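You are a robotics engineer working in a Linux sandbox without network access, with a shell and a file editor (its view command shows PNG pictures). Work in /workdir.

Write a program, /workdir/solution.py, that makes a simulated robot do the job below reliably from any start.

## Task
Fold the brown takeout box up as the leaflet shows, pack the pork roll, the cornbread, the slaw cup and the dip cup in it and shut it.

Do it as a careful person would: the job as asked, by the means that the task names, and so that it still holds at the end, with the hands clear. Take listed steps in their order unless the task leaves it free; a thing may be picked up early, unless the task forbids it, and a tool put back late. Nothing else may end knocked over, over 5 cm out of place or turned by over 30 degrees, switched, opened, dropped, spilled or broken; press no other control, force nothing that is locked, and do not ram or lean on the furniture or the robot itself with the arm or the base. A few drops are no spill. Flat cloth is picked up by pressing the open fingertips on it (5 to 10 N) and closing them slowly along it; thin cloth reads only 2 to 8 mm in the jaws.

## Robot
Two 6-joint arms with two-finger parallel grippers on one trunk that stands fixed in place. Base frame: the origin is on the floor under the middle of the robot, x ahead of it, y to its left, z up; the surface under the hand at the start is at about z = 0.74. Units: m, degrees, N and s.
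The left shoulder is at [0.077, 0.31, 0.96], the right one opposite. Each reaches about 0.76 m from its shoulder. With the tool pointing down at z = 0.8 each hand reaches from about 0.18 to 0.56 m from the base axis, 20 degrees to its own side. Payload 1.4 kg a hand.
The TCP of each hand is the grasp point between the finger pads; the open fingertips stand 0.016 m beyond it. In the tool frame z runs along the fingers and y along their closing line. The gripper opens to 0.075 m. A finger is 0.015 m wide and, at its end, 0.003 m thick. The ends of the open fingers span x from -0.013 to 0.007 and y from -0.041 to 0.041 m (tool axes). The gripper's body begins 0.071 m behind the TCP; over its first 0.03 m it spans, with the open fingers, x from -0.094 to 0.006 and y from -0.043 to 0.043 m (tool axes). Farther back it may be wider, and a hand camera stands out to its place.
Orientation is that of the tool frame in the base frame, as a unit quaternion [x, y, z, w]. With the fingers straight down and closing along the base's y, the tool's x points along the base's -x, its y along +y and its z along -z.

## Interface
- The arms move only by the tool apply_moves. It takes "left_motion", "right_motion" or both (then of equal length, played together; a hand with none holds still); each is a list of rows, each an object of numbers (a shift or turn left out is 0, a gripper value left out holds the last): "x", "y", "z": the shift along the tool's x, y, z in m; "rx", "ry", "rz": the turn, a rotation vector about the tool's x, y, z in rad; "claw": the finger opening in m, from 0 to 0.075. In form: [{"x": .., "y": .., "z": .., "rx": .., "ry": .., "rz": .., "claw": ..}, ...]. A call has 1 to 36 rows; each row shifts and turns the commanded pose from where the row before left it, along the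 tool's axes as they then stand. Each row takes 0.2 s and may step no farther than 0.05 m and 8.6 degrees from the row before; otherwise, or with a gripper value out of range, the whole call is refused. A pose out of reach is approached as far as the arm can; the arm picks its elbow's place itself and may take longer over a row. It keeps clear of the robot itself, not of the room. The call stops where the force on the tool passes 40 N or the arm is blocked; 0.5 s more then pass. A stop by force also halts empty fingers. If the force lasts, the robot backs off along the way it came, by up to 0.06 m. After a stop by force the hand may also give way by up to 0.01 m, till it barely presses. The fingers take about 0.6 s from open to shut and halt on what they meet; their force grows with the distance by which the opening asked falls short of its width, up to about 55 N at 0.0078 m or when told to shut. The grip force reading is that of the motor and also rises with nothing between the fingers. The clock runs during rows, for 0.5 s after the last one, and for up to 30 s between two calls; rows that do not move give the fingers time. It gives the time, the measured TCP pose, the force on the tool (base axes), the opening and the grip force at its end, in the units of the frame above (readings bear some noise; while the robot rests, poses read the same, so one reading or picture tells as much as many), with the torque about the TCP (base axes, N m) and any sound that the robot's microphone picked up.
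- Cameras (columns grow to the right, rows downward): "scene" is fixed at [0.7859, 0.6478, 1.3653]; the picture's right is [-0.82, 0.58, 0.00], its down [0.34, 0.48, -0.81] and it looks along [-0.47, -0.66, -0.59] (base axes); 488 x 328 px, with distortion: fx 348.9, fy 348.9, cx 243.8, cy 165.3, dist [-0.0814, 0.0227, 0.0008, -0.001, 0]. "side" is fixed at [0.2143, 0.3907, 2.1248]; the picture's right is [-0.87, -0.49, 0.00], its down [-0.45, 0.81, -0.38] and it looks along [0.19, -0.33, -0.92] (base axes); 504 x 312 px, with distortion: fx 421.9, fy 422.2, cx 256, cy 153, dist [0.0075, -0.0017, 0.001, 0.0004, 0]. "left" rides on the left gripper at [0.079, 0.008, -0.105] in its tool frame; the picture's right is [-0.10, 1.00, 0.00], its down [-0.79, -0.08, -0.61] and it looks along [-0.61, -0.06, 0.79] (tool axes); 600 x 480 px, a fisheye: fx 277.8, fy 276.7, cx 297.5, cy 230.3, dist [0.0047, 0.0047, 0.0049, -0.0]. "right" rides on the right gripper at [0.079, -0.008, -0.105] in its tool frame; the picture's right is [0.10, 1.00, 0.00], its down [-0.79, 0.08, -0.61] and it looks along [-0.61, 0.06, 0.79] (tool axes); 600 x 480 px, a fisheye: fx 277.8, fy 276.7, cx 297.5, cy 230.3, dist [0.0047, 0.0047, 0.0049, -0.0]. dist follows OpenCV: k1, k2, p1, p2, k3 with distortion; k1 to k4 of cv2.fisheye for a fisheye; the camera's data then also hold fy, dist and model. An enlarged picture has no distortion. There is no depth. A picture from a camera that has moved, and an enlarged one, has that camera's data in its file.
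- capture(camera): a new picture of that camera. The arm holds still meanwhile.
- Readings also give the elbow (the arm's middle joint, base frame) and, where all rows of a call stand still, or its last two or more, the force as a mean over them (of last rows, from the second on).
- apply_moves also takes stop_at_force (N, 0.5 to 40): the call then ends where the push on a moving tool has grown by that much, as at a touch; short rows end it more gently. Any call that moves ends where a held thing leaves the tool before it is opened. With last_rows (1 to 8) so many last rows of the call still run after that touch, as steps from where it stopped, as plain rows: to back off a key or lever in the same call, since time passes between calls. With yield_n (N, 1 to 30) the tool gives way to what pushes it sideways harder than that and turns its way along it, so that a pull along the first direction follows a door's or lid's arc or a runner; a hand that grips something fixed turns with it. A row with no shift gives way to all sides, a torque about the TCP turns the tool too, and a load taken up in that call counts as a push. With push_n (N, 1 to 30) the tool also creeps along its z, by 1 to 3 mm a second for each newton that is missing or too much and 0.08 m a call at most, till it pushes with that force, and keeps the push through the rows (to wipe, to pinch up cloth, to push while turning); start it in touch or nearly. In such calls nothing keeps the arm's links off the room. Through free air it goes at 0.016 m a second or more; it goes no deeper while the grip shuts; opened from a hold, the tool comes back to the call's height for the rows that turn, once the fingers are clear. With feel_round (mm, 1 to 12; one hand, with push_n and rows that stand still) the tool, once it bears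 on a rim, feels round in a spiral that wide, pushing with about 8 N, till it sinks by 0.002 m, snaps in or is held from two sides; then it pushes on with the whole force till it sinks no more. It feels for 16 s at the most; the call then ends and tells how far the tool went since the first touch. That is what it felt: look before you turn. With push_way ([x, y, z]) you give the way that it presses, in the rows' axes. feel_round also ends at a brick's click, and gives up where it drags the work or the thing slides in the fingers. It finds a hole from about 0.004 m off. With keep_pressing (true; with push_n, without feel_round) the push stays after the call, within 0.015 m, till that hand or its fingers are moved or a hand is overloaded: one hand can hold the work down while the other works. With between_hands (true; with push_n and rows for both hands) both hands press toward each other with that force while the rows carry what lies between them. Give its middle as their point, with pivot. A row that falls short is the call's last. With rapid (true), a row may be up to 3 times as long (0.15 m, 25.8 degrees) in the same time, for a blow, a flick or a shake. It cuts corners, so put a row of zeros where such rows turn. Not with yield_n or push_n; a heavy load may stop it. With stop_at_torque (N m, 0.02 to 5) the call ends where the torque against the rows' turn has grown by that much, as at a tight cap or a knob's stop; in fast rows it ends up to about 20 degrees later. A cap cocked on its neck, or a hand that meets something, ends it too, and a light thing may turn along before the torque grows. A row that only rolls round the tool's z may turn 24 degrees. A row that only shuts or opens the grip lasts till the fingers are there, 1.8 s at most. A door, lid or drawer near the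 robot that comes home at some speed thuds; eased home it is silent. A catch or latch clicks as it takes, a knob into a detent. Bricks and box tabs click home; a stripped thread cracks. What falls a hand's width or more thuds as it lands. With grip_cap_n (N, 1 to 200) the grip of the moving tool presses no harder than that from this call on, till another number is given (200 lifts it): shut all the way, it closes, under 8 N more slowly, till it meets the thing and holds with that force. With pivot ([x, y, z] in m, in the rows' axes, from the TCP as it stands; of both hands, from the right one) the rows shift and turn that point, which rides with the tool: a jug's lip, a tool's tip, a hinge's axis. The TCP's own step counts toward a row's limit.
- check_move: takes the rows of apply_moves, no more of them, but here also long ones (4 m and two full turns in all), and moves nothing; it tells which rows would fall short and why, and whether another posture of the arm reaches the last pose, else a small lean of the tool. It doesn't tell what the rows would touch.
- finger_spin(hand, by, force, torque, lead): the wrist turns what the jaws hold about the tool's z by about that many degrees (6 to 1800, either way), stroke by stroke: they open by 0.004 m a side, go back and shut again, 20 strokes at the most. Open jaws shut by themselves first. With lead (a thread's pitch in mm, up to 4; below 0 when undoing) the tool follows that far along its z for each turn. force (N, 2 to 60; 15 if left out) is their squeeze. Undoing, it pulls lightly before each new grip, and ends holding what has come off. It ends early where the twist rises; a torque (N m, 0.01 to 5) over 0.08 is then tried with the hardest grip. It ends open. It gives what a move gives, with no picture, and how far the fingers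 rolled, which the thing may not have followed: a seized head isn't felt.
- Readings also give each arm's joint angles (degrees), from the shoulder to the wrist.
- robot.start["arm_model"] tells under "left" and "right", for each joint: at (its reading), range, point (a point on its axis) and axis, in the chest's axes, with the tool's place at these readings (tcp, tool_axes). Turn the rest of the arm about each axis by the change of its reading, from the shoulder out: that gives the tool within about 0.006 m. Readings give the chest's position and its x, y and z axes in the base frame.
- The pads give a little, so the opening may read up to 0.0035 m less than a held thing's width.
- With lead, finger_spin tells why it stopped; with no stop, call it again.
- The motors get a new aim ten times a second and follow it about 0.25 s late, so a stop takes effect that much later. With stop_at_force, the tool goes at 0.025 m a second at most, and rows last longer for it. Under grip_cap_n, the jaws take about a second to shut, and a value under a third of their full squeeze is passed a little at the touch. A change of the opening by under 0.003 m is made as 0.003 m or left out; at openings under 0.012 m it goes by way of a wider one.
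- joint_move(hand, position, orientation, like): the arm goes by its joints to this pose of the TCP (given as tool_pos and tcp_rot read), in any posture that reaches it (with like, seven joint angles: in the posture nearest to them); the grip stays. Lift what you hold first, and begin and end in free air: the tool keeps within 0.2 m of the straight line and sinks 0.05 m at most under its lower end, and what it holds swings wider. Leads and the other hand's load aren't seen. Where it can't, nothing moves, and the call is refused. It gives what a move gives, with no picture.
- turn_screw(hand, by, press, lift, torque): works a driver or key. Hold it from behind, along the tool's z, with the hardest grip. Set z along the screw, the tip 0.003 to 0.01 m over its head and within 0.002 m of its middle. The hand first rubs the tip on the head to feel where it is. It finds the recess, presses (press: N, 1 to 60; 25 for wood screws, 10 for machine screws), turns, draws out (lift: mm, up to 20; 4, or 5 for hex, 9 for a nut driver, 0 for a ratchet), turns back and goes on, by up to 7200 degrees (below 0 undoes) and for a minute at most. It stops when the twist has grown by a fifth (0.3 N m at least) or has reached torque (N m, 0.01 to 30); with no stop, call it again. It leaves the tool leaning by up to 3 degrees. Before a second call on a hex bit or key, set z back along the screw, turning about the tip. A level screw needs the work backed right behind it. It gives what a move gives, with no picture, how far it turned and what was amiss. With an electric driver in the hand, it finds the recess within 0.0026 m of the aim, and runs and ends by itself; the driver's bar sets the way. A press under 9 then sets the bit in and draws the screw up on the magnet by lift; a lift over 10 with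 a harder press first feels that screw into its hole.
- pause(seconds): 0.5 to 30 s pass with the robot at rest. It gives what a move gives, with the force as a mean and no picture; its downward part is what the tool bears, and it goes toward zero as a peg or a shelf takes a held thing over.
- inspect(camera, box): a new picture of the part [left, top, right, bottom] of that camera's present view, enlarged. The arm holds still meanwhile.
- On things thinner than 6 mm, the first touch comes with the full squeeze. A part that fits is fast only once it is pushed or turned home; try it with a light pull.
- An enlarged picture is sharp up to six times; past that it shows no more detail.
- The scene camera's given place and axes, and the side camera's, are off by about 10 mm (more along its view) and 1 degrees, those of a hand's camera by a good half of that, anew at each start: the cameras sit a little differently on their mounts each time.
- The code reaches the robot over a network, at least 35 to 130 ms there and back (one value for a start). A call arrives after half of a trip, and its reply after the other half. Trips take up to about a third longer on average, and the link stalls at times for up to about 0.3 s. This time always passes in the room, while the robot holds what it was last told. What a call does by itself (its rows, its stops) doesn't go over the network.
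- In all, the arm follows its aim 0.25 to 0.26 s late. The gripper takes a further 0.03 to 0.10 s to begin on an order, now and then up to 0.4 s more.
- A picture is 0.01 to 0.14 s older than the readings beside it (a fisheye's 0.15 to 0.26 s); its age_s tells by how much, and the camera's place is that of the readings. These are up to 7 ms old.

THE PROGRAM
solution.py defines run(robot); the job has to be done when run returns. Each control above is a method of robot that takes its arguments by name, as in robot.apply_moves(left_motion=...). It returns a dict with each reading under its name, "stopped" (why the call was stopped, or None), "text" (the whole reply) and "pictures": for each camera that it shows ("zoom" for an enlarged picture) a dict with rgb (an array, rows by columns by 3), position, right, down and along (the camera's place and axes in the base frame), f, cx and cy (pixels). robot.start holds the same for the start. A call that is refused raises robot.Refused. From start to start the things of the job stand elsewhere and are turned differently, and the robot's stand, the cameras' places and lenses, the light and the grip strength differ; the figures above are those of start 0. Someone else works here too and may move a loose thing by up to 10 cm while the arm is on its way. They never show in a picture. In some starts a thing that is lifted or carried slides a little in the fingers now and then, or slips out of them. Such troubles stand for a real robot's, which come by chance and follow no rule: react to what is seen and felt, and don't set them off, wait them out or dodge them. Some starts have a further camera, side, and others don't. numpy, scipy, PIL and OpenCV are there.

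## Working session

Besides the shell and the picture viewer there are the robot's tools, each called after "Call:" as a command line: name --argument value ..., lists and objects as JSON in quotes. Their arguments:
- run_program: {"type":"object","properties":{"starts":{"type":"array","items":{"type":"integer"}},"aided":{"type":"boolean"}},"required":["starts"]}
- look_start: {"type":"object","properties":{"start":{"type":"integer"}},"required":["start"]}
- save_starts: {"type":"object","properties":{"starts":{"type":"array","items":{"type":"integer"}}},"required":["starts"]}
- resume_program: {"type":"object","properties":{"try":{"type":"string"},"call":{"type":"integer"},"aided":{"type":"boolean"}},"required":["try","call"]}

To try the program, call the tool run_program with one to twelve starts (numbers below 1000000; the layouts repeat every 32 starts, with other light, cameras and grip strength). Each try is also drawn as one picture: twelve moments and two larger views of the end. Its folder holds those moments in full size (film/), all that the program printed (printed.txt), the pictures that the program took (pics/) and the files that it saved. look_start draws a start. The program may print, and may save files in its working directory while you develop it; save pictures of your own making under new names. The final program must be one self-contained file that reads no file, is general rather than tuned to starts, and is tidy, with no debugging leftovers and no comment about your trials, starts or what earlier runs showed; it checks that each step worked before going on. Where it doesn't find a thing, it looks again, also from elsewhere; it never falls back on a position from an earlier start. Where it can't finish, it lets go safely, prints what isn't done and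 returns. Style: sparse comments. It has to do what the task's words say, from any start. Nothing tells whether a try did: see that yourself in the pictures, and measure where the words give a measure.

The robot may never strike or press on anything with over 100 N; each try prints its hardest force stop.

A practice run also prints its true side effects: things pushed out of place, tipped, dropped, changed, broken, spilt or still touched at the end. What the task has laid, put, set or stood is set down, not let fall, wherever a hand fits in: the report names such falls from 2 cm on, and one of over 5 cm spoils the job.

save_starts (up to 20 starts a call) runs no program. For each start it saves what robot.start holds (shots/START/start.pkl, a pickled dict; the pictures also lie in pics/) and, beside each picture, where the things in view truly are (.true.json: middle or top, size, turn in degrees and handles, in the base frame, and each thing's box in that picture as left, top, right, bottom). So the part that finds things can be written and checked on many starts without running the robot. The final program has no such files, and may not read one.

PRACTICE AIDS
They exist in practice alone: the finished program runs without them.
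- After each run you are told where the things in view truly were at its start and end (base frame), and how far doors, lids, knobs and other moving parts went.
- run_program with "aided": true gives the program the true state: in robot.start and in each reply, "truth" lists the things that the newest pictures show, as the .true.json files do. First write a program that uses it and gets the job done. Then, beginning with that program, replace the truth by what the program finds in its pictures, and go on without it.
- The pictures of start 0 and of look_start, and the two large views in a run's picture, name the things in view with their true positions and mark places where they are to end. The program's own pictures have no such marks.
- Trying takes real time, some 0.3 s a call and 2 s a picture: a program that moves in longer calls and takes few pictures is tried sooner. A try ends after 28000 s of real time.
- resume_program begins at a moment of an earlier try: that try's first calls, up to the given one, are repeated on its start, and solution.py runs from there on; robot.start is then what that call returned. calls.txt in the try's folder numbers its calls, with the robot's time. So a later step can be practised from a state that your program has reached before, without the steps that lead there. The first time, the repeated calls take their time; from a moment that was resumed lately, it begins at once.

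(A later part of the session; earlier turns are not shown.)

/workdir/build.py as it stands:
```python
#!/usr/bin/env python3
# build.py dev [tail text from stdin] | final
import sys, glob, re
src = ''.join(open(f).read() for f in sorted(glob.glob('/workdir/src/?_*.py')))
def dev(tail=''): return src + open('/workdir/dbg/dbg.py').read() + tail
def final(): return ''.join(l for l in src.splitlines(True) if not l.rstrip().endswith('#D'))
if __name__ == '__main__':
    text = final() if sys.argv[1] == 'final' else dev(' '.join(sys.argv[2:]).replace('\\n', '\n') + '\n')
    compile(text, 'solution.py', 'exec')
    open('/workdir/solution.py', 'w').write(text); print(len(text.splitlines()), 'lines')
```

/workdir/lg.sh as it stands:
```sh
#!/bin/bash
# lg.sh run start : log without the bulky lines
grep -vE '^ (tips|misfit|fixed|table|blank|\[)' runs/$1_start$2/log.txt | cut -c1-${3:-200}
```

```bash
cd /workdir && cat mock.py && ./build.py dev "TRIES = 3\nTROUBLES = 5\nHALT = lambda job, step: TAP.t > 2500" && (nohup python3 mock.py 7 > /tmp/mock7.txt 2>&1 &)
```

```text
import sys, os, pickle, time
os.environ['OMP_NUM_THREADS']='1'; os.environ['OPENBLAS_NUM_THREADS']='1'
sys.path.insert(0,'/workdir')
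import build
exec(compile(build.dev(),'/workdir/mock_src.py','exec')); open('/workdir/mock_src.py','w').write(build.dev())
LAY=pickle.load(open('/workdir/layouts.pkl','rb'))
def table_of(l):
    yaw=azimuth(l['outs'][0]); t=Table(yaw,np.full(4,9.0))
    for o,r in zip(l['outs'],l['reach']): t.reaches[np.argmax(t.outs@o)]=r
    k=np.argmin(np.abs(wrap(yaw+np.arange(0,360,90)-l['box'][2])))
    return Table(yaw+90*k,np.roll(t.reaches,-k))
class Mock:
    class Refused(Exception): pass
    def __init__(s,n):
        s.start=pickle.load(open(f'/workdir/shots/{n if n!=31 else 63}/start.pkl','rb')); s.t=0; s.job=None; s.hold=None; s.rows=0
    def reply(s):
        r={'stopped':None,'text':'','t':s.t}
        fr=sys._getframe(); names=[]
        while fr: names.append(fr.f_code.co_name); fr=fr.f_back
        for a in s.job.arms:
            p,R=fk(a.name,a.joints(*a.goal)); w=a.claw; sq=0
            if a.claw==0 and 'carry' in names and 'hover' not in names: w=0.048
            if a.claw<0.01 and ('haul' in names or 'lock_front' in names) and 'travel' not in names and 'pair' not in names: w=0.01
            if 'nip' in names: sq=10
            r|={a.name+'_tool_pos':p-R@TIP,a.name+'_tcp_rot':Rot.from_matrix(R).as_quat(),a.name+'_gripper_width':w,a.name+'_finger_force':sq,a.name+'_joint angles':[0]*7}
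        if 'lock_front' in names and s.cap==8: r['text']='left heard: click, click'
        return r
    def apply_moves(s,left_motion=None,right_motion=None,grip_cap_n=None):
        s.cap=grip_cap_n
        for m in (left_motion,right_motion):
            for r in m or []:
                assert norm(vec(r['x'],r['y'],r['z']))<=0.05 and np.degrees(norm(vec(r['rx'],r['ry'],r['rz'])))<=8.6 and 0<=r.get('claw',0)<=0.075,r
        n=len(left_motion or right_motion); assert 1<=n<=36
        s.t+=0.2*n+0.65; s.rows+=n; return s.reply()
    def pause(s,seconds): s.t+=seconds; return s.reply()
class MJob(Job):
    def setup(s,l):
        s.box=Box(*l['box']); s.leaflet=Leaflet(*l['leaflet']); s.table=table_of(l); s.foods={k:Food(k,*v) for k,v in l['foods'].items()}; s.watch(); s.events=[]
    def shot(s,*a,**k): return None
    def look(s,turned=(),spread=0.0,hands=None):
        if not hands: s.watch()
        else: s.box.angles[turned[0]]+=4
    def glance(s,arm): pass
    def spot(s,name,shots,near,spread,floor=TABLE): return s.foods[name]
    def drag(s,arm,spot,stance,goal):
        s.events.append('D%.0f'%(norm(goal.c-s.box.c)*1000)); super().drag(arm,spot,stance,goal)
    def haul(s,o): c=s.box.c; super().haul(o); s.events.append('H%.0f'%(norm(c-s.box.c)*1000))
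    def shelve(s,name,claimed): s.events.append('S:'+name[:4]); super().shelve(name,claimed)
    def do(s,step): super().do(step); s.events.append(abbr(step))
    def recover(s,step): s.events.append('!'+abbr(step).upper()); super().recover(step)
def play_layout(n):
    global TAP,LOG,NOTES
    os.makedirs(f'/tmp/mock/{n}',exist_ok=True); os.chdir(f'/tmp/mock/{n}'); os.system('rm -f ck_*'); LOG=NOTES=None
    m=Mock(n); TAP=Tap(m); job=m.job=MJob(TAP); c=time.process_time(); res='ok'
    job.setup(LAY[n])
    try: job.work()
    except Failed as e: res='FAILED '+str(e)
    _print(n,res,'t %.0f calls %d cpu %.0f'%(m.t,TAP.n,time.process_time()-c),' '.join(job.events),flush=True)
    return job
if __name__=='__main__':
    for n in sys.argv[1:]:
        try: play_layout(int(n))
        except Exception: _print(n,traceback.format_exc())
2810 lines
```

Call:
run_program --starts '[17,1]' --aided true

```text
start 17: the program ran to its end; ended at 291 s after 228 calls; force stops 3, the hardest at 40 N; side effects: none; picture: runs/095_start17/film.png
truly, at the start (base frame, m): brown takeout box middle [0.412, -0.213, 0.741], turned 175.0 degrees; pork roll middle [0.495, 0.037, 0.759], turned -2.0 degrees; brown takeout box inside top [0.412, -0.215, 0.743], turned 175.0 degrees; cornbread middle [0.349, 0.072, 0.757], turned 54.0 degrees; slaw cup middle [0.577, 0.185, 0.76], turned -172.0 degrees; dip cup middle [0.459, 0.211, 0.756], turned 15.0 degrees; brown takeout box right side middle [0.285, -0.203, 0.741], turned to 0.0 degrees (shut 90.0, open 0.0); brown takeout box right front ear middle [0.294, -0.086, 0.741], turned to -0.0 degrees (shut 90.0, open 0.0); brown takeout box front wall middle [0.422, -0.095, 0.741], turned to -0.0 degrees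 (shut 90.0, open 0.0); brown takeout box wall top middle [0.424, -0.066, 0.741], turned to -0.0 degrees (shut 90.0, open 0.0); brown takeout box right back ear middle [0.275, -0.32, 0.741], turned to 0.0 degrees (shut 90.0, open 0.0); brown takeout box inner wall middle [0.426, -0.036, 0.741], turned to -0.0 degrees (shut 90.0, open 0.0); brown takeout box back wall middle [0.403, -0.331, 0.741], turned to -0.0 degrees (shut 90.0, open 0.0); brown takeout box left side middle [0.54, -0.223, 0.741], turned to 0.0 degrees (shut 90.0, open 0.0); brown takeout box left front ear middle [0.549, -0.106, 0.741], turned to -0.0 degrees (shut 90.0, open 0.0); brown takeout box right lid wing middle [0.276, -0.438, 0.741], turned to 0.0 degrees (shut 90.0, open 0.0)
truly, at the end (base frame, m): brown takeout box middle [0.443, -0.177, 0.742], turned 175.0 degrees; pork roll middle [0.507, 0.09, 0.759], turned -3.0 degrees; brown takeout box inside top [0.443, -0.178, 0.743], turned 175.0 degrees; cornbread middle [0.343, 0.119, 0.757], turned 53.0 degrees; slaw cup middle [0.577, 0.185, 0.76], turned -172.0 degrees; dip cup middle [0.459, 0.211, 0.756], turned 15.0 degrees; brown takeout box inner wall middle [0.459, 0.0, 0.742], turned to 0.0 degrees (shut 90.0, open 0.0); brown takeout box wall top middle [0.456, -0.029, 0.742], turned to -0.0 degrees (shut 90.0, open 0.0); brown takeout box front wall middle [0.454, -0.059, 0.742], turned to 0.3 degrees (shut 90.0, open 0.0); brown takeout box right front ear middle [0.326, -0.048, 0.742], turned to 0.0 degrees (shut 90.0, open 0.0); brown takeout box right back ear middle [0.305, -0.282, 0.742], turned to 0.1 degrees (shut 90.0, open 0.0); brown takeout box right side middle [0.315, -0.165, 0.742], turned to 1.3 degrees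 (shut 90.0, open 0.0); brown takeout box left front ear middle [0.581, -0.071, 0.742], turned to 0.3 degrees (shut 90.0, open 0.0); brown takeout box back wall middle [0.432, -0.294, 0.742], turned to -0.0 degrees (shut 90.0, open 0.0); brown takeout box right lid wing middle [0.305, -0.4, 0.742], turned to 0.1 degrees (shut 90.0, open 0.0); brown takeout box lid middle [0.422, -0.407, 0.741], turned to 0.0 degrees (shut 90.0, open 0.0)
truly, parts that move: brown takeout box right side turns from 90 (shut) to 0 (open) degrees: 0 at the start, 0 to 1.3 on the way, 1.3 at the end; brown takeout box right front ear turns from 90 (shut) to 0 (open) degrees: -0 at the start, -0 to -0 on the way, 0 at the end; brown takeout box front wall turns from 90 (shut) to 0 (open) degrees: -0 at the start, -0 to 0.3 on the way, 0.3 at the end; brown takeout box wall top turns from 90 (shut) to 0 (open) degrees: -0 at the start, -0.1 to -0 on the way, -0 at the end; brown takeout box right back ear turns from 90 (shut) to 0 (open) degrees: 0 at the start, 0 to 0.1 on the way, 0.1 at the end; brown takeout box inner wall turns from 90 (shut) to 0 (open) degrees: -0 at the start, -0 to -0 on the way, 0 at the end; brown takeout box back wall turns from 90 (shut) to 0 (open) degrees: -0 at the start, -0 to 0.2 on the way, -0 at the end; brown takeout box left side turns from 90 (shut) to 0 (open) degrees: 0 at the start, 0 to 0.2 on the way, 0.2 at the end
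Trouble at the step "near": the right arm was held up (stopped in row 2 (right hand): the force on the tool passed its limit at 40 N (the readings are from after the stop); the commanded pose is now the measured one)
Trouble at the step "near": the right arm was held up (stopped in row 2 (right hand): the force on the tool passed its limit at 40 N (the readings are from after the stop); the commanded pose is now the measured one)
Trouble at the step "near": the hands can't move the box
Trouble at the step "near": the hands can't move the box
Trouble at the step "near": the right arm was held up (stopped in row 2 (right hand): the force on the tool passed its limit at 40 N (the readings are from after the stop); the commanded pose is now the measured one)
Stopped: the step "near" does not succeed. Not done: near, far, far front ear, near front ear, far back ear, near back ear, inner, top, pack, far wing, near wing, flap, back, shut.

start 1: the program ran to its end; ended at 1253 s after 899 calls; force stops 3, the hardest at 43 N; side effects: none; picture: runs/095_start1/film.png
truly, at the start (base frame, m): brown takeout box middle [0.262, -0.167, 0.741], turned 126.0 degrees; pork roll middle [0.524, 0.201, 0.759], turned -135.0 degrees; brown takeout box inside top [0.26, -0.168, 0.743], turned 126.0 degrees; cornbread middle [0.621, 0.167, 0.757], turned 176.0 degrees; slaw cup middle [0.65, 0.019, 0.76], turned 56.0 degrees; dip cup middle [0.468, 0.079, 0.756], turned 50.0 degrees; brown takeout box right side middle [0.186, -0.064, 0.741], turned to 0.0 degrees (shut 90.0, open 0.0); brown takeout box right front ear middle [0.281, 0.005, 0.741], turned to -0.0 degrees (shut 90.0, open 0.0); brown takeout box front wall middle [0.357, -0.097, 0.741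], turned to -0.0 degrees (shut 90.0, open 0.0); brown takeout box wall top middle [0.381, -0.08, 0.741], turned to -0.0 degrees (shut 90.0, open 0.0); brown takeout box inner wall middle [0.405, -0.062, 0.741], turned to -0.0 degrees (shut 90.0, open 0.0); brown takeout box back wall middle [0.166, -0.237, 0.741], turned to -0.0 degrees (shut 90.0, open 0.0); brown takeout box left side middle [0.337, -0.271, 0.741], turned to 0.0 degrees (shut 90.0, open 0.0); brown takeout box left front ear middle [0.432, -0.201, 0.741], turned to -0.0 degrees (shut 90.0, open 0.0); brown takeout box left back ear middle [0.243, -0.34, 0.741], turned to 0.0 degrees (shut 90.0, open 0.0); brown takeout box lid middle [0.075, -0.304, 0.741], turned to 0.0 degrees (shut 90.0, open 0.0)
truly, at the end (base frame, m): brown takeout box middle [0.403, 0.019, 0.741], turned 148.0 degrees; pork roll middle [0.506, 0.224, 0.759], turned 179.0 degrees; brown takeout box inside top [0.402, 0.017, 0.743], turned 148.0 degrees; cornbread middle [0.621, 0.167, 0.757], turned 176.0 degrees; slaw cup middle [0.648, 0.253, 0.76], turned 71.0 degrees; dip cup middle [0.561, 0.316, 0.756], turned 81.0 degrees; brown takeout box lid middle [0.279, -0.177, 0.741], turned to 0.0 degrees (shut 90.0, open 0.0); brown takeout box left lid wing middle [0.377, -0.243, 0.742], turned to 0.7 degrees (shut 90.0, open 0.0); brown takeout box left back ear middle [0.416, -0.097, 0.769], turned to 85.1 degrees (shut 90.0, open 0.0); brown takeout box right front ear middle [0.386, 0.133, 0.771], turned to 90.8 degrees (shut 90.0, open 0.0); brown takeout box back wall middle [0.339, -0.081, 0.741], turned to -0.0 degrees (shut 90.0, open 0.0); brown takeout box lid flap middle [0.221, -0.268, 0.742], turned to 0.0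 degrees (shut 90.0, open 0.0); brown takeout box right back ear middle [0.29, -0.018, 0.771], turned to 84.2 degrees (shut 90.0, open 0.0); brown takeout box inner wall middle [0.455, 0.102, 0.801], turned to 44.9 degrees (shut 90.0, open 0.0); brown takeout box right side middle [0.314, 0.075, 0.768], turned to 83.7 degrees (shut 90.0, open 0.0); brown takeout box wall top middle [0.468, 0.122, 0.787], turned to 56.8 degrees (shut 90.0, open 0.0)
truly, parts that move: brown takeout box right side turns from 90 (shut) to 0 (open) degrees: 0 at the start, 0 to 147.4 on the way, 83.7 at the end; brown takeout box right front ear turns from 90 (shut) to 0 (open) degrees: -0 at the start, -29.1 to 161.2 on the way, 90.8 at the end; brown takeout box front wall turns from 90 (shut) to 0 (open) degrees: -0 at the start, -12 to 91.2 on the way, 52.3 at the end; brown takeout box wall top turns from 90 (shut) to 0 (open) degrees: -0 at the start, -0.1 to 97.6 on the way, 56.8 at the end; brown takeout box inner wall turns from 90 (shut) to 0 (open) degrees: -0 at the start, -0 to 86.8 on the way, 44.9 at the end; brown takeout box back wall turns from 90 (shut) to 0 (open) degrees: -0 at the start, -0.7 to 2.8 on the way, -0 at the end; brown takeout box left side turns from 90 (shut) to 0 (open) degrees: 0 at the start, 0 to 157 on the way, 88.2 at the end; brown takeout box left front ear turns from 90 (shut) to 0 (open) degrees: -0 at the start, -63 to 161.3 on the way, 89.7 at the end
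Trouble at the step "near": the right arm was held up (stopped in row 2 (right hand): the force on the tool passed its limit at 40 N (the readings are from after the stop); the commanded pose is now the measured one)
Trouble at the step "far front ear": the far front ear panel is stuck
Trouble at the step "top": the left arm was held up (stopped in row 2 (left hand): the force on the tool passed its limit at 41 N (the readings are from after the stop); the commanded pose is now the measured one)
Trouble at the step "top": the left arm was held up (stopped in row 2 (left hand): the force on the tool passed its limit at 43 N (the readings are from after the stop); the commanded pose is now the measured one)
Stopped: the step "top" does not succeed. Not done: top, pack, far wing, near wing, flap, back, shut.
```

```bash
cd /workdir; cat /tmp/mock7.txt; ./lg.sh 095 17 220 | head -90
```

```text
Trouble at the step "near back ear": there is no room for the pork roll
Trouble at the step "near back ear": there is no room for the pork roll
Trouble at the step "near back ear": there is no room for the pork roll
Trouble at the step "near back ear": there is no room for the pork roll
Trouble at the step "near back ear": there is no room for the pork roll
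Trouble at the step "near back ear": there is no room for the pork roll
Trouble at the step "near back ear": there is no room for the pork roll
Trouble at the step "near back ear": there is no room for the pork roll
Trouble at the step "near back ear": there is no room for the pork roll
Trouble at the step "near back ear": there is no room for the pork roll
Trouble at the step "near back ear": there is no room for the pork roll
Trouble at the step "near back ear": there is no room for the pork roll
Trouble at the step "near back ear": there is no room for the pork roll
Trouble at the step "near back ear": there is no room for the pork roll
Trouble at the step "near back ear": there is no room for the pork roll
Trouble at the step "near back ear": there is no room for the pork roll
7 FAILED the step "near back ear" does not succeed t 364 calls 228 cpu 152 S:slaw D64 near H45 far S:dip  H80 ffe nfe H20 fbe S:pork !NBE S:pork !NBE S:pork !NBE S:pork !NBE S:pork !NBE S:pork !NBE S:pork !NBE S:pork !NBE S:pork !NBE S:pork !NBE S:pork !NBE S:pork !NBE S:pork !NBE S:pork !NBE S:pork !NBE S:pork !NBE
 off [8.8 -0.2 0.7]
 FOOD 65 cornbread err [-1.2 -1.1 1.9] 0.83 317 
 FOOD 65 slaw cup err [-2.2 -0.7 0. ] 0.79 216 
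 FOOD 65 dip cup err [-3.2 -1.8 0. ] 0.79 275 
 FOOD 65 pork roll err [-2.3 -0.8 0.4] 0.86 354 
== near (try 1) call 65 t 87 cpu 8 [420.8 -213.2 -184.3]
 nip 0.75 near right top 34 [0. -0.1 -1. ] [0. -1. 0.1]
 glance right 48 0.98 46 [0.8 -0.2 0.1]
 71 press A (-16.3 0.5) B (60.7 -2.8) phi -2.5 w 75.0 sq 0.1 <412 -213 175> near=0
 72 close A (-11.3 -0.3) B (55.4 -2.6) phi -2.0 w 64.7 sq 6.1 <410 -213 176> near=0
 73 load A (-12.5 -0.1) B (53.6 -2.8) phi -2.4 w 64.1 sq 13.9 <410 -213 176> near=0
 !! 74 apply_moves stopped in row 2 (right hand): the force on the tool passed its limit at 40 N (the readings are from after the stop); the commanded pose is now the measured one
PRINT Trouble at the step "near": the right arm was held up (stopped in row 2 (right hand): the force on the tool passed its limit at 40 N (the readings are from after the stop); the commanded pose is now the measured on
 !! 77 joint_move 
 fit 0.97 601
 LOOK 83 True err [0.1 0.4 -0.4] 
 FOOD 87 cornbread err [-1.5 -1.8 1.6] 0.85 166 
 FOOD 87 slaw cup err None None WRONG 
 FOOD 87 dip cup err [-2.8 -1.8 0. ] 0.89 95 
 FOOD 87 pork roll err [-1.4 -0.5 -0.7] 0.97 134 
== near (try 2) call 87 t 118 cpu 13 [434.8 -213.8 -184.7]
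 nip 0.74 near right top 34 [0. -0.3 -1. ] [0. -1. 0.3]
 glance right 48 0.98 47 [1.4 0.1 0.3]
 94 press A (-16.8 0.1) B (60.0 -2.7) phi -2.1 w 74.8 sq 0.1 <426 -214 175> near=1
 95 close A (-13.6 -0.4) B (55.9 -2.6) phi -1.9 w 67.5 sq 6.2 <424 -214 175> near=1
 96 load A (-15.2 -0.6) B (53.9 -3.1) phi -2.1 w 67.2 sq 15.4 <424 -214 175> near=1
 !! 97 apply_moves stopped in row 2 (right hand): the force on the tool passed its limit at 40 N (the readings are from after the stop); the commanded pose is now the measured one
PRINT Trouble at the step "near": the right arm was held up (stopped in row 2 (right hand): the force on the tool passed its limit at 40 N (the readings are from after the stop); the commanded pose is now the measured on
 !! 99 joint_move 
 fit 0.96 600
 LOOK 105 True err [-0.8 0.4 -0.4] 
 FOOD 109 cornbread err [-0.6 -1.5 -2.2] 0.80 159 
 FOOD 109 slaw cup err None None WRONG 
 FOOD 109 dip cup err [-2.7 -1.7 0. ] 0.84 52 
 FOOD 109 pork roll err [-1.4 -0.5 -2.8] 0.96 140 
== near (try 3) call 109 t 144 cpu 17 [438. -213.9 -184.7]
 try near [470. -230. -184.7] cost 9.14 merit 0.65
 haul -inf None 1 [438. -213.9 -184.7] [470. -230. -184.7]
 drag 1.00 right
 glance right 70 0.96 72 [-1.2 -0.6 -0.3]
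 left [-3. 0.7 1.6] <457 -226 174> 
 fit 0.96 608
 LOOK 123 True err [-0.3 0.6 -0. ] 
 try near [470. -230. -185.4] cost 9.35 merit 0.65
 haul -inf None 1 [465.4 -225.7 -185.4] [470. -230. -185.4]
 haul -inf None 0.6 [465.4 -225.7 -185.4] [470. -230. -185.4]
 haul -inf None 1 [465.4 -225.7 -185.4] [470. -230. -185.4]
 haul -inf None 0.6 [465.4 -225.7 -185.4] [470. -230. -185.4]
 haul -inf None 0.35 [465.4 -225.7 -185.4] [470. -230. -185.4]
PRINT Trouble at the step "near": the hands can't move the box
 fit 0.96 610
 LOOK 127 True err [-0.6 0.6 -0. ] 
 FOOD 131 cornbread err [-0.6 -1.6 -1.2] 0.82 91 
 FOOD 131 slaw cup err [-1.2 1.6 0. ] 0.82 26 
 FOOD 131 dip cup err [-2.9 -1.8 0. ] 0.84 52 
 FOOD 131 pork roll err [-1.4 -0.3 -0.9] 0.96 191 
== near (try 3) call 131 t 167 cpu 27 [465.2 -225.7 -185.4]
 try near [470. -190. -185.4] cost 9.52 merit 0.77
 carry 0.95 pork roll left [2.1 0. 11.4] [0.2 0. -1. ] [515. 90. -2.9] 0
 FOOD 137 pork roll err [-1.4 1.4 -0.9] 0.99 91 
 seen [0. 1.7 0. ] -0.1
 shut 43.1 6.8 [-0.6 2.4 -4.6] <495 38 759 -3 t0>
 leg 42.8 5.2 [-0.4 3.4 -10.4] <495 39 772 -3 t1>
 leg 42.8 5.2 [-1.1 2.1 -8.1] <507 90 774 -3 t0>
 down 42.8 [-2.2 -0.4 -4. ] <507 90 759 -3 t0>
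 haul -inf None 1 [465.2 -225.7 -185.4] [470. -190. -185.4]
 drag 1.00 right
 glance right 76 0.97 73 [-1.8 -0.2 -0.1]
 left [-3. -0.8 1.5] <463 -199 175> 
 fit 0.97 567
 LOOK 165 True err [-0.4 0.4 -0.8] 
 try near [470. -190. -185.1] cost 7.47 merit 0.76
 haul -inf None 1 [471.3 -198.9 -185.1] [470. -190. -185.1]
 haul -inf None 0.6 [471.3 -198.9 -185.1] [470. -190. -185.1]
 haul -inf None 1 [471.3 -198.9 -185.1] [470. -190. -185.1]
 haul -inf None 0.6 [471.3 -198.9 -185.1] [470. -190. -185.1]
 haul -inf None 0.35 [471.3 -198.9 -185.1] [470. -190. -185.1]
PRINT Trouble at the step "near": the hands can't move the box
 fit 0.96 567
 LOOK 169 True err [-0.6 0.5 -0.8] 
 FOOD 173 cornbread err [-1.2 -1.8 -0.5] 0.78 176 
 FOOD 173 slaw cup err [-3.9 -1.6 0. ] 0.78 114 
 FOOD 173 dip cup err None None WRONG 
 FOOD 173 pork roll err [-0.6 -1.8 0.1] 0.81 239 
== near (try 3) call 173 t 217 cpu 35 [471.2 -198.7 -185.1]
 try near [430. -170. -185.1] cost 7.84 merit 0.73
 carry 0.99 cornbread left [0. 0. 10.2] [0. 0. -1.] [350. 120. -36.5] -0
 FOOD 179 cornbread err [-1.6 2.2 1. ] 0.93 79 
 seen [-0.5 4. 0. ] 1.6
 shut 43.4 4.2 [1. 0.6 -0.4] <350 73 757 54 t0>
```

```bash
cd /workdir && ./lg.sh 095 1 200 | awk '/== inner/{p=1} p' | head -220
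```

```text
== inner (try 1) call 581 t 861 cpu 195 [468. -71.9 126.9]
 try inner [330. -70. 143.2] cost 3.06 merit 0.68
 carry 0.92 pork roll left [1. 0. 11.4] [0.1 0. -1. ] [515. 225. 179.6] -45
 FOOD 587 pork roll err [0.5 0.3 0.1] 0.99 91 
 seen [0.3 0.8 0. ] 0.6
 shut 44.5 4.2 [-3.1 0.1 -4.7] <522 203 759 -135 t0>
 leg 44.5 3.7 [-4.7 -0.1 -8.8] <521 203 774 -135 t1>
 leg 44.5 3.4 [-2.6 1.5 -5.9] <504 225 777 180 t1>
 down 44.5 [-1.4 0. -4.5] <506 224 759 179 t0>
 haul 1.00 right 1 [468. -71.9 126.9] [330. -70. 143.2]
 glance right 107 0.95 109 [-1. -2.4 -1.5]
 wall far 2.4 23.0 <459 -71 127> near=77 nbe=85 nfe=91 far=85 fbe=86 ffe=90
 left [0.7 -0.1 -1.1] <323 -67 143> near=77 nbe=85 nfe=91 far=85 fbe=86 ffe=90
 fit 0.94 605
 LOOK 617 True err [0.5 -0.6 0.1] near=77/77 nbe=84/85 nfe=92/91 far=85/85 fbe=85/86 ffe=94/? 
 nip 0.57 inner left top 40 [0. -0.3 -1. ] [0. 1. -0.3]
 glance left 55 0.91 64 [-1. -2.3 0.7]
 624 press A (-14.9 -0.2) B (61.6 -2.2) phi -1.5 w 74.5 sq 0.0 <323 -67 143> front=-0 top=1 inner=0
 625 close A (-12.5 -0.4) B (51.0 -2.4) phi -1.9 w 61.5 sq 8.6 <324 -65 143> front=-0 top=1 inner=0
 626 load A (-14.9 -0.8) B (48.5 -3.4) phi -2.3 w 61.4 sq 8.0 <324 -65 143> front=-0 top=1 inner=0
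 627 r5 A (-13.6 -0.9) B (48.5 4.7) phi 5.2 w 60.3 sq 11.4 <324 -65 143> front=-0 top=5 inner=5
 628 r10 A (-14.0 -0.7) B (46.9 10.6) phi 10.5 w 60.0 sq 9.9 <324 -65 143> front=-0 top=8 inner=8
 629 r16 A (-14.2 -0.9) B (44.9 16.6) phi 16.4 w 59.6 sq 8.3 <324 -65 143> front=-0 top=12 inner=11
 630 r22 A (-14.3 -0.8) B (42.5 22.3) phi 22.1 w 59.3 sq 5.6 <324 -65 143> front=-0 top=15 inner=14
 631 r28 A (-12.5 -0.8) B (39.3 26.6) phi 27.9 w 56.6 sq 7.2 <324 -66 143> front=-0 top=18 inner=17
 632 r34 A (-11.0 -0.7) B (34.5 30.2) phi 34.2 w 53.1 sq 5.8 <323 -67 143> front=-0 top=17 inner=23
 633 r40 A (-10.0 0.1) B (29.0 33.5) phi 40.5 w 49.3 sq 8.9 <322 -69 143> front=-0 top=13 inner=34
 !! 634 apply_moves stopped in row 1 (left hand): the held thing left the tool; the commanded pose is now the measured one
 fit 0.91 306
 LOOK 639 True err [0.7 0.6 -0.2] inner=14/15 near=77/77 nbe=84/? nfe=92/90 far=85/85 fbe=85/85 ffe=94/90 
 pair 0.97 inner left z [-0.1 -0.1 -1. ] x [1. -0.2 -0.1] pin [0. 60.] [0.1 -0.3 -0.9]
 pin right [0.9 -0.7 -1.4]
 !! 645 joint_move 
 glance left 76 0.94 80 [0.3 1. 0.6]
 650 inner 0 0 14 err [4 1 -1] pin [-1 0] <318 -75 143> front=-0 top=3 inner=12 near=77 nfe=90 far=85 ffe=90
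 651 inner 6 8 20 err [3 0 -2] pin [0 0] <318 -75 143> front=5 top=8 inner=18 near=77 nfe=90 far=85 ffe=90
 652 inner 16 15 28 err [3 -2 -3] pin [0 0] <318 -75 143> front=13 top=15 inner=27 near=77 nfe=90 far=85 ffe=90
 653 inner 32 16 30 err [2 -2 0] pin [0 0] <318 -75 143> front=27 top=18 inner=32 near=77 nfe=90 far=85 ffe=90
 654 inner 50 15 28 err [1 2 0] pin [0 0] <318 -75 143> front=49 top=16 inner=29 near=77 nfe=90 far=85 ffe=90
 655 inner 70 14 26 err [-2 0 -1] pin [0 0] <318 -75 143> front=70 top=14 inner=25 near=77 nfe=90 far=85 ffe=90
 656 inner 88 13 24 err [-2 -1 -2] pin [0 0] <318 -75 143> front=89 top=12 inner=22 near=77 nfe=90 far=85 ffe=90
 held <318 -75 143> front=89 top=12 inner=22 near=77 nbe=84 nfe=90 far=85 fbe=85 ffe=90
 fit 0.95 596
 LOOK 667 True err [0.4 0.1 -0.3] front=47/47 inner=21/21 near=77/77 nbe=84/84 nfe=92/90 far=85/? fbe=85/85 ffe=94/? 
== top (try 1) call 667 t 973 cpu 207 [327.9 -74.6 142.9]
 glance left 124 0.93 131 [1.4 1. 0.1]
 wall near 2.4 23.3 <321 -77 143> front=47 top=6 inner=14 near=76 nbe=84 nfe=90 far=85 fbe=85 ffe=90
 left [5.7 -4.4 0.8] <327 -84 142> front=47 top=6 inner=14 near=92 nbe=84 nfe=90 far=85 fbe=85 ffe=90
 fit 0.94 679
 LOOK 685 True err [-0. 1.6 0.1] front=47/47 inner=21/21 near=83/84 nbe=84/84 nfe=92/90 far=85/? fbe=85/85 ffe=94/? 
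 glance right 114 1.00 115 [-0.1 0.5 0. ]
 wall far 2.4 23.3 <327 -84 142> front=47 top=6 inner=14 near=84 nbe=84 nfe=90 far=84 fbe=85 ffe=90
 left [-1.3 0.5 -0.6] <321 -80 143 t1> front=46 top=6 inner=14 near=84 nbe=84 nfe=90 far=92 fbe=85 ffe=90
 fit 0.93 679
 LOOK 704 True err [0.3 1. -0.2] front=47/46 inner=21/21 near=83/84 nbe=84/84 nfe=92/90 far=88/? fbe=85/85 ffe=94/? 
== top (try 2) call 704 t 1019 cpu 211 [330.8 -78.7 143. ]
 pair 0.97 top left z [-0.5 -0.1 -0.8] x [0.8 0.1 -0.5] pin [-0. 60.] [0.3 -0.4 -0.9]
 pin right [1.7 -2. -2. ]
 glance left 77 0.99 77 [1.8 1. 1.3]
 715 inner 60 2 22 err [-2 6 1] pin [1 -1] <321 -81 143> front=63 top=7 inner=15 near=84 nfe=90 far=88 ffe=90
 716 inner 75 4 23 err [-1 2 0] pin [1 -2] <321 -81 143> front=76 top=7 inner=15 near=84 nfe=90 far=88 ffe=90
 717 inner 90 6 24 err [-1 1 -1] pin [1 -2] <321 -81 143> front=90 top=8 inner=15 near=84 nfe=90 far=88 ffe=90
 718 inner 90 54 0 err [1 -4 1] pin [2 -2] <321 -81 143> front=91 top=19 inner=27 near=83 nfe=98 far=88 ffe=107
 719 inner 90 54 0 err [1 -2 0] pin [2 -2] <321 -81 143> front=91 top=24 inner=29 near=83 nfe=98 far=88 ffe=110
 720 inner 90 72 0 err [2 -1 -3] pin [1 -2] <321 -81 143> front=91 top=57 inner=29 near=83 nfe=98 far=88 ffe=110
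 721 inner 90 90 0 err [3 -4 3] pin [0 -1] <321 -81 143> front=91 top=58 inner=30 near=84 nfe=98 far=88 ffe=108
 722 inner 90 90 0 err [3 -4 2] pin [0 -1] <321 -81 143> front=91 top=59 inner=31 near=84 nfe=98 far=88 ffe=108
 723 inner 90 90 0 err [3 -3 2] pin [0 -1] <321 -81 143> front=91 top=60 inner=31 near=84 nfe=98 far=88 ffe=108
 724 inner 90 90 0 err [3 -3 1] pin [0 -1] <321 -81 143> front=91 top=62 inner=31 near=85 nfe=98 far=88 ffe=106
 725 inner 90 90 17 err [3 -6 7] pin [0 -1] <321 -81 143> front=91 top=64 inner=34 near=85 nfe=98 far=88 ffe=106
 726 inner 90 90 17 err [4 -6 3] pin [0 -1] <321 -81 143> front=91 top=66 inner=36 near=86 nfe=98 far=88 ffe=102
 727 inner 90 90 17 err [3 8 -26] pin [0 -1] <321 -81 143> front=91 top=97 inner=46 near=90 nfe=92 far=90 ffe=93
 728 inner 90 90 17 err [9 11 -28] pin [2 0] <317 -80 145> front=90 top=97 inner=46 near=90 nfe=92 far=90 ffe=92
 !! 729 apply_moves stopped in row 2 (left hand): the held thing left the tool; the commanded pose is now the measured one
 730 inner 90 90 35 err [12 2 -11] pin [2 3] <315 -80 146> front=90 top=97 inner=46 near=90 nfe=92 far=90 ffe=92
 731 inner 90 90 35 err [12 1 -10] pin [2 3] <315 -80 146> front=90 top=97 inner=44 near=90 nfe=92 far=90 ffe=92
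 732 inner 90 90 35 err [12 3 -11] pin [2 2] <315 -80 146> front=90 top=97 inner=44 near=90 nfe=92 far=90 ffe=92
 733 inner 90 90 35 err [12 2 -10] pin [2 3] <315 -80 146> front=90 top=97 inner=44 near=90 nfe=91 far=90 ffe=91
 734 inner 90 90 50 err [9 1 0] pin [2 3] <315 -81 145> front=90 top=98 inner=48 near=90 nfe=91 far=90 ffe=91
 clamp 26.5 2.6 [5. 5.3 -2.2] <316 -81 145> front=90 top=97 inner=56
 clamp 22.9 18.1 [5.2 4.2 -2.3] <316 -82 145> front=90 top=97 inner=61
 clamp 19.2 28.7 [4.6 3.1 -0.8] <316 -82 145> front=90 top=84 inner=78
 clamp 17.7 30.4 [4.8 4.8 -0.8] <316 -82 145> front=90 top=80 inner=85
 clamp 17.4 28.4 [4.6 4.2 -0.6] <316 -82 145> front=90 top=79 inner=87
 !! 741 joint_move 
 !! 744 joint_move 
 fit 0.90 700
 LOOK 750 True err [-1.2 0.5 -0.1] front=51/52 inner=103/102 near=83/84 nbe=84/84 nfe=90/88 far=88/? fbe=85/85 ffe=90/? 
== top (try 2) call 750 t 1073 cpu 217 [324.3 -82.2 145.1]
 glance left 61 0.80 75 [0.3 0.2 -0.8]
 wall near 2.5 23.8 <315 -82 145> front=52 top=57 inner=45 near=83 nbe=84 nfe=88 far=88 fbe=85 ffe=89
 left [5.4 -5.1 0.3] <324 -92 145 t1> front=52 top=57 inner=45 near=92 nbe=84 nfe=89 far=88 fbe=85 ffe=89
 fit 0.92 667
 LOOK 768 True err [0. 1.4 -0.1] front=52/52 top=52/? inner=52/50 near=81/81 nbe=84/84 nfe=90/89 far=88/? fbe=85/85 ffe=90/? 
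 glance right 130 0.99 131 [0.3 0.8 0.1]
 wall far 2.4 23.2 <323 -91 145> front=52 top=57 inner=45 near=81 nbe=84 nfe=89 far=88 fbe=85 ffe=89
 left [-2. 1.9 -0. ] <317 -87 146 t1> front=52 top=57 inner=45 near=81 nbe=84 nfe=89 far=92 fbe=85 ffe=89
 fit 0.95 659
 LOOK 786 True err [-0.1 1.4 -0.5] front=51/52 top=52/? inner=50/50 near=80/81 nbe=84/84 nfe=90/89 far=88/? fbe=85/85 ffe=90/? 
== top (try 3) call 786 t 1116 cpu 220 [326.4 -85.3 145.7]
 pair 0.95 top left z [-0.5 0.1 -0.8] x [0.8 0.2 -0.5] pin [0. 60.] [0.3 -0.1 -0.9]
 pin right [-1.6 -1.7 -1.8]
 glance left 80 0.96 73 [1.9 4. 1.6]
 797 inner 63 54 51 err [0 -1 0] pin [0 0] <317 -87 146> front=52 top=62 inner=48 near=81 nfe=89 far=88 ffe=89
 798 inner 77 56 52 err [-1 -3 2] pin [0 0] <317 -87 146> front=59 top=62 inner=47 near=81 nfe=98 far=88 ffe=89
 799 inner 90 58 53 err [-1 -2 0] pin [-1 1] <317 -87 146> front=70 top=64 inner=49 near=90 nfe=115 far=88 ffe=89
 800 inner 90 90 35 err [0 -13 17] pin [0 0] <317 -87 146> front=72 top=51 inner=65 near=92 nfe=116 far=88 ffe=89
 !! 801 apply_moves stopped in row 2 (left hand): the force on the tool passed its limit at 41 N (the readings are from after the stop); the commanded pose is now the measured one
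PRINT Trouble at the step "top": the left arm was held up (stopped in row 2 (left hand): the force on the tool passed its limit at 41 N (the readings are from after the stop); the commanded pose is no
 !! 804 joint_move 
 !! 806 joint_move 
 fit 0.93 685
 LOOK 812 True err [-1.8 -0.9 0.1] front=51/52 inner=104/102 near=83/84 nbe=84/84 nfe=90/91 far=88/? fbe=85/85 ffe=90/? 
 FOOD 816 cornbread err [0.5 0.2 -0.7] 0.82 290 
 FOOD 816 slaw cup err [-0.1 -0. 0. ] 0.72 196 
 FOOD 816 dip cup err [0.5 0.2 0. ] 0.89 144 
 FOOD 816 pork roll err [-0.2 -0.2 -0.5] 0.95 195 
== top (try 3) call 816 t 1147 cpu 228 [319.8 -92.6 146.3]
 try top [410. 30. 146.3] cost 2.20 merit 0.91
 haul 1.00 right 1 [319.8 -92.6 146.3] [410. 30. 146.3]
 glance right 124 0.99 128 [-1.2 -1.1 0.3]
 wall far 2.4 22.7 <312 -92 146> front=52 top=57 inner=45 near=84 nbe=84 nfe=91 far=88 fbe=85 ffe=89
 left [0.1 0.5 0.1] <402 29 147> front=52 top=57 inner=45 near=84 nbe=84 nfe=91 far=88 fbe=85 ffe=89
 fit 0.97 733
 LOOK 832 True err [0.6 1.8 -0.7] front=53/52 top=52/? inner=49/50 near=83/84 nbe=84/? nfe=90/91 far=88/88 fbe=85/85 ffe=90/? 
 glance left 135 0.98 132 [1.4 1.9 1.4]
 wall near 2.4 23.1 <401 29 147> front=52 top=57 inner=45 near=83 nbe=84 nfe=91 fbe=85 ffe=89
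 left [6.3 -2.7 0.3] <412 22 146> front=52 top=57 inner=45 near=92 nbe=84 nfe=91 fbe=85 ffe=89
 fit 0.97 719
 LOOK 849 True err [0.4 1.2 -0.5] front=52/52 top=52/? inner=49/49 near=80/80 nbe=84/? nfe=90/91 far=88/88 fbe=85/85 ffe=90/? 
 glance right 104 0.98 104 [-0.5 0.7 -1.9]
 wall far 2.4 24.0 <412 22 147> front=52 top=57 inner=45 near=80 nbe=84 nfe=91 far=88 fbe=85 ffe=89
 left [0.2 3.1 1.1] <408 24 147 t1> front=52 top=57 inner=45 near=80 nbe=84 nfe=91 far=92 fbe=85 ffe=89
 fit 0.97 717
 LOOK 868 True err [0. 1.1 0. ] front=52/52 top=52/? inner=49/49 near=80/80 nbe=84/? nfe=90/91 far=88/88 fbe=85/85 ffe=90/? 
== top (try 4) call 868 t 1214 cpu 234 [417.5 25.4 147.2]
 pair 0.91 top left z [-0.5 0.1 -0.8] x [0.8 0.2 -0.5] pin [-0. 60.] [0. 0. -1.]
 pin right [0.6 0.1 -1. ]
 glance left 69 0.73 89 [0.9 1.1 0.6]
 879 inner 63 54 50 err [-1 1 -2] pin [0 0] <408 24 147> front=53 top=62 inner=47 near=80 nfe=91 far=88 ffe=89
 880 inner 77 56 51 err [-2 -1 1] pin [0 0] <408 24 147> front=59 top=62 inner=47 near=81 nfe=99 far=88 ffe=89
 881 inner 90 58 52 err [-2 -1 3] pin [-1 0] <408 24 147> front=68 top=62 inner=47 near=84 nfe=111 far=88 ffe=89
 882 inner 90 90 35 err [-1 -12 16] pin [0 0] <408 24 147> front=69 top=62 inner=54 near=92 nfe=113 far=90 ffe=90
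 883 inner 90 90 35 err [1 -10 12] pin [0 0] <408 24 147> front=70 top=61 inner=55 near=92 nfe=114 far=90 ffe=90
 !! 884 apply_moves stopped in row 2 (left hand): the force on the tool passed its limit at 43 N (the readings are from after the stop); the commanded pose is now the measured one
PRINT Trouble at the step "top": the left arm was held up (stopped in row 2 (left hand): the force on the tool passed its limit at 43 N (the readings are from after the stop); the commanded pose is no
 !! 887 joint_move 
 !! 889 joint_move 
 fit 0.90 707
 LOOK 895 True err [-0.5 -0.6 -0.5] front=52/? inner=112/102 near=83/84 nbe=84/84 nfe=90/91 far=88/? fbe=85/85 ffe=90/? WRONG ['inner']
 FOOD 899 cornbread err [0.1 0.1 -0.5] 0.85 244 
 FOOD 899 slaw cup err [0.3 0.3 0. ] 0.75 266 
 FOOD 899 dip cup err [0.3 0.1 0. ] 0.86 250 
 FOOD 899 pork roll err [-0. -0.3 0.9] 0.92 288 
== top (try 4) call 899 t 1249 cpu 242 [412. 18.7 147.7]
PRINT Stopped: the step "top" does not succeed. Not done: top, pack, far wing, near wing, flap, back, shut.
END call 899 t 1249.0 cpu 242 mem 174 front=52 top=57 inner=45 back=-0 lid=0 flap=0 near=84 nbe=84 nfe=91 nw=0 far=88 fbe=85 ffe=90 fw=1
```

```bash
cd /workdir && grep -l "click" runs/*/log.txt runs/*/printed.txt 2>/dev/null | head -20; grep -n "clamp" runs/09[0-4]*/log.txt | cut -c1-170 | head -30; sed -n 70,76p runs/095_start17/calls.txt | cut -c1-400
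```

```text
runs/072_start17/log.txt
runs/093_start17/log.txt:117: clamp 27.400000000000002 0.0 [0.8 0.7 -4.5] <384 -225 177> front=0 top=2 inner=15
runs/093_start17/log.txt:118: clamp 21.3 0.0 [2. -0.2 -4.9] <384 -225 177> front=0 top=2 inner=15
runs/093_start17/log.txt:119: clamp 15.4 0.1 [1.9 -0.3 -4.8] <384 -225 177> front=0 top=2 inner=15
runs/093_start17/log.txt:120: clamp 8.7 0.1 [1.8 -0.2 -4.7] <384 -225 177> front=0 top=2 inner=15
runs/093_start17/log.txt:121: clamp 0.0 44.7 [1.9 -0.2 -4.6] <384 -225 177> front=0 top=2 inner=15
70 100.2 s apply_moves
71 101.6 s apply_moves
72 103.2 s apply_moves
73 109.3 s apply_moves
74 110.6 s apply_moves
75 112.4 s apply_moves
76 114.7 s apply_moves
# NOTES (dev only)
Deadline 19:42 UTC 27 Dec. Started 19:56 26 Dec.
```

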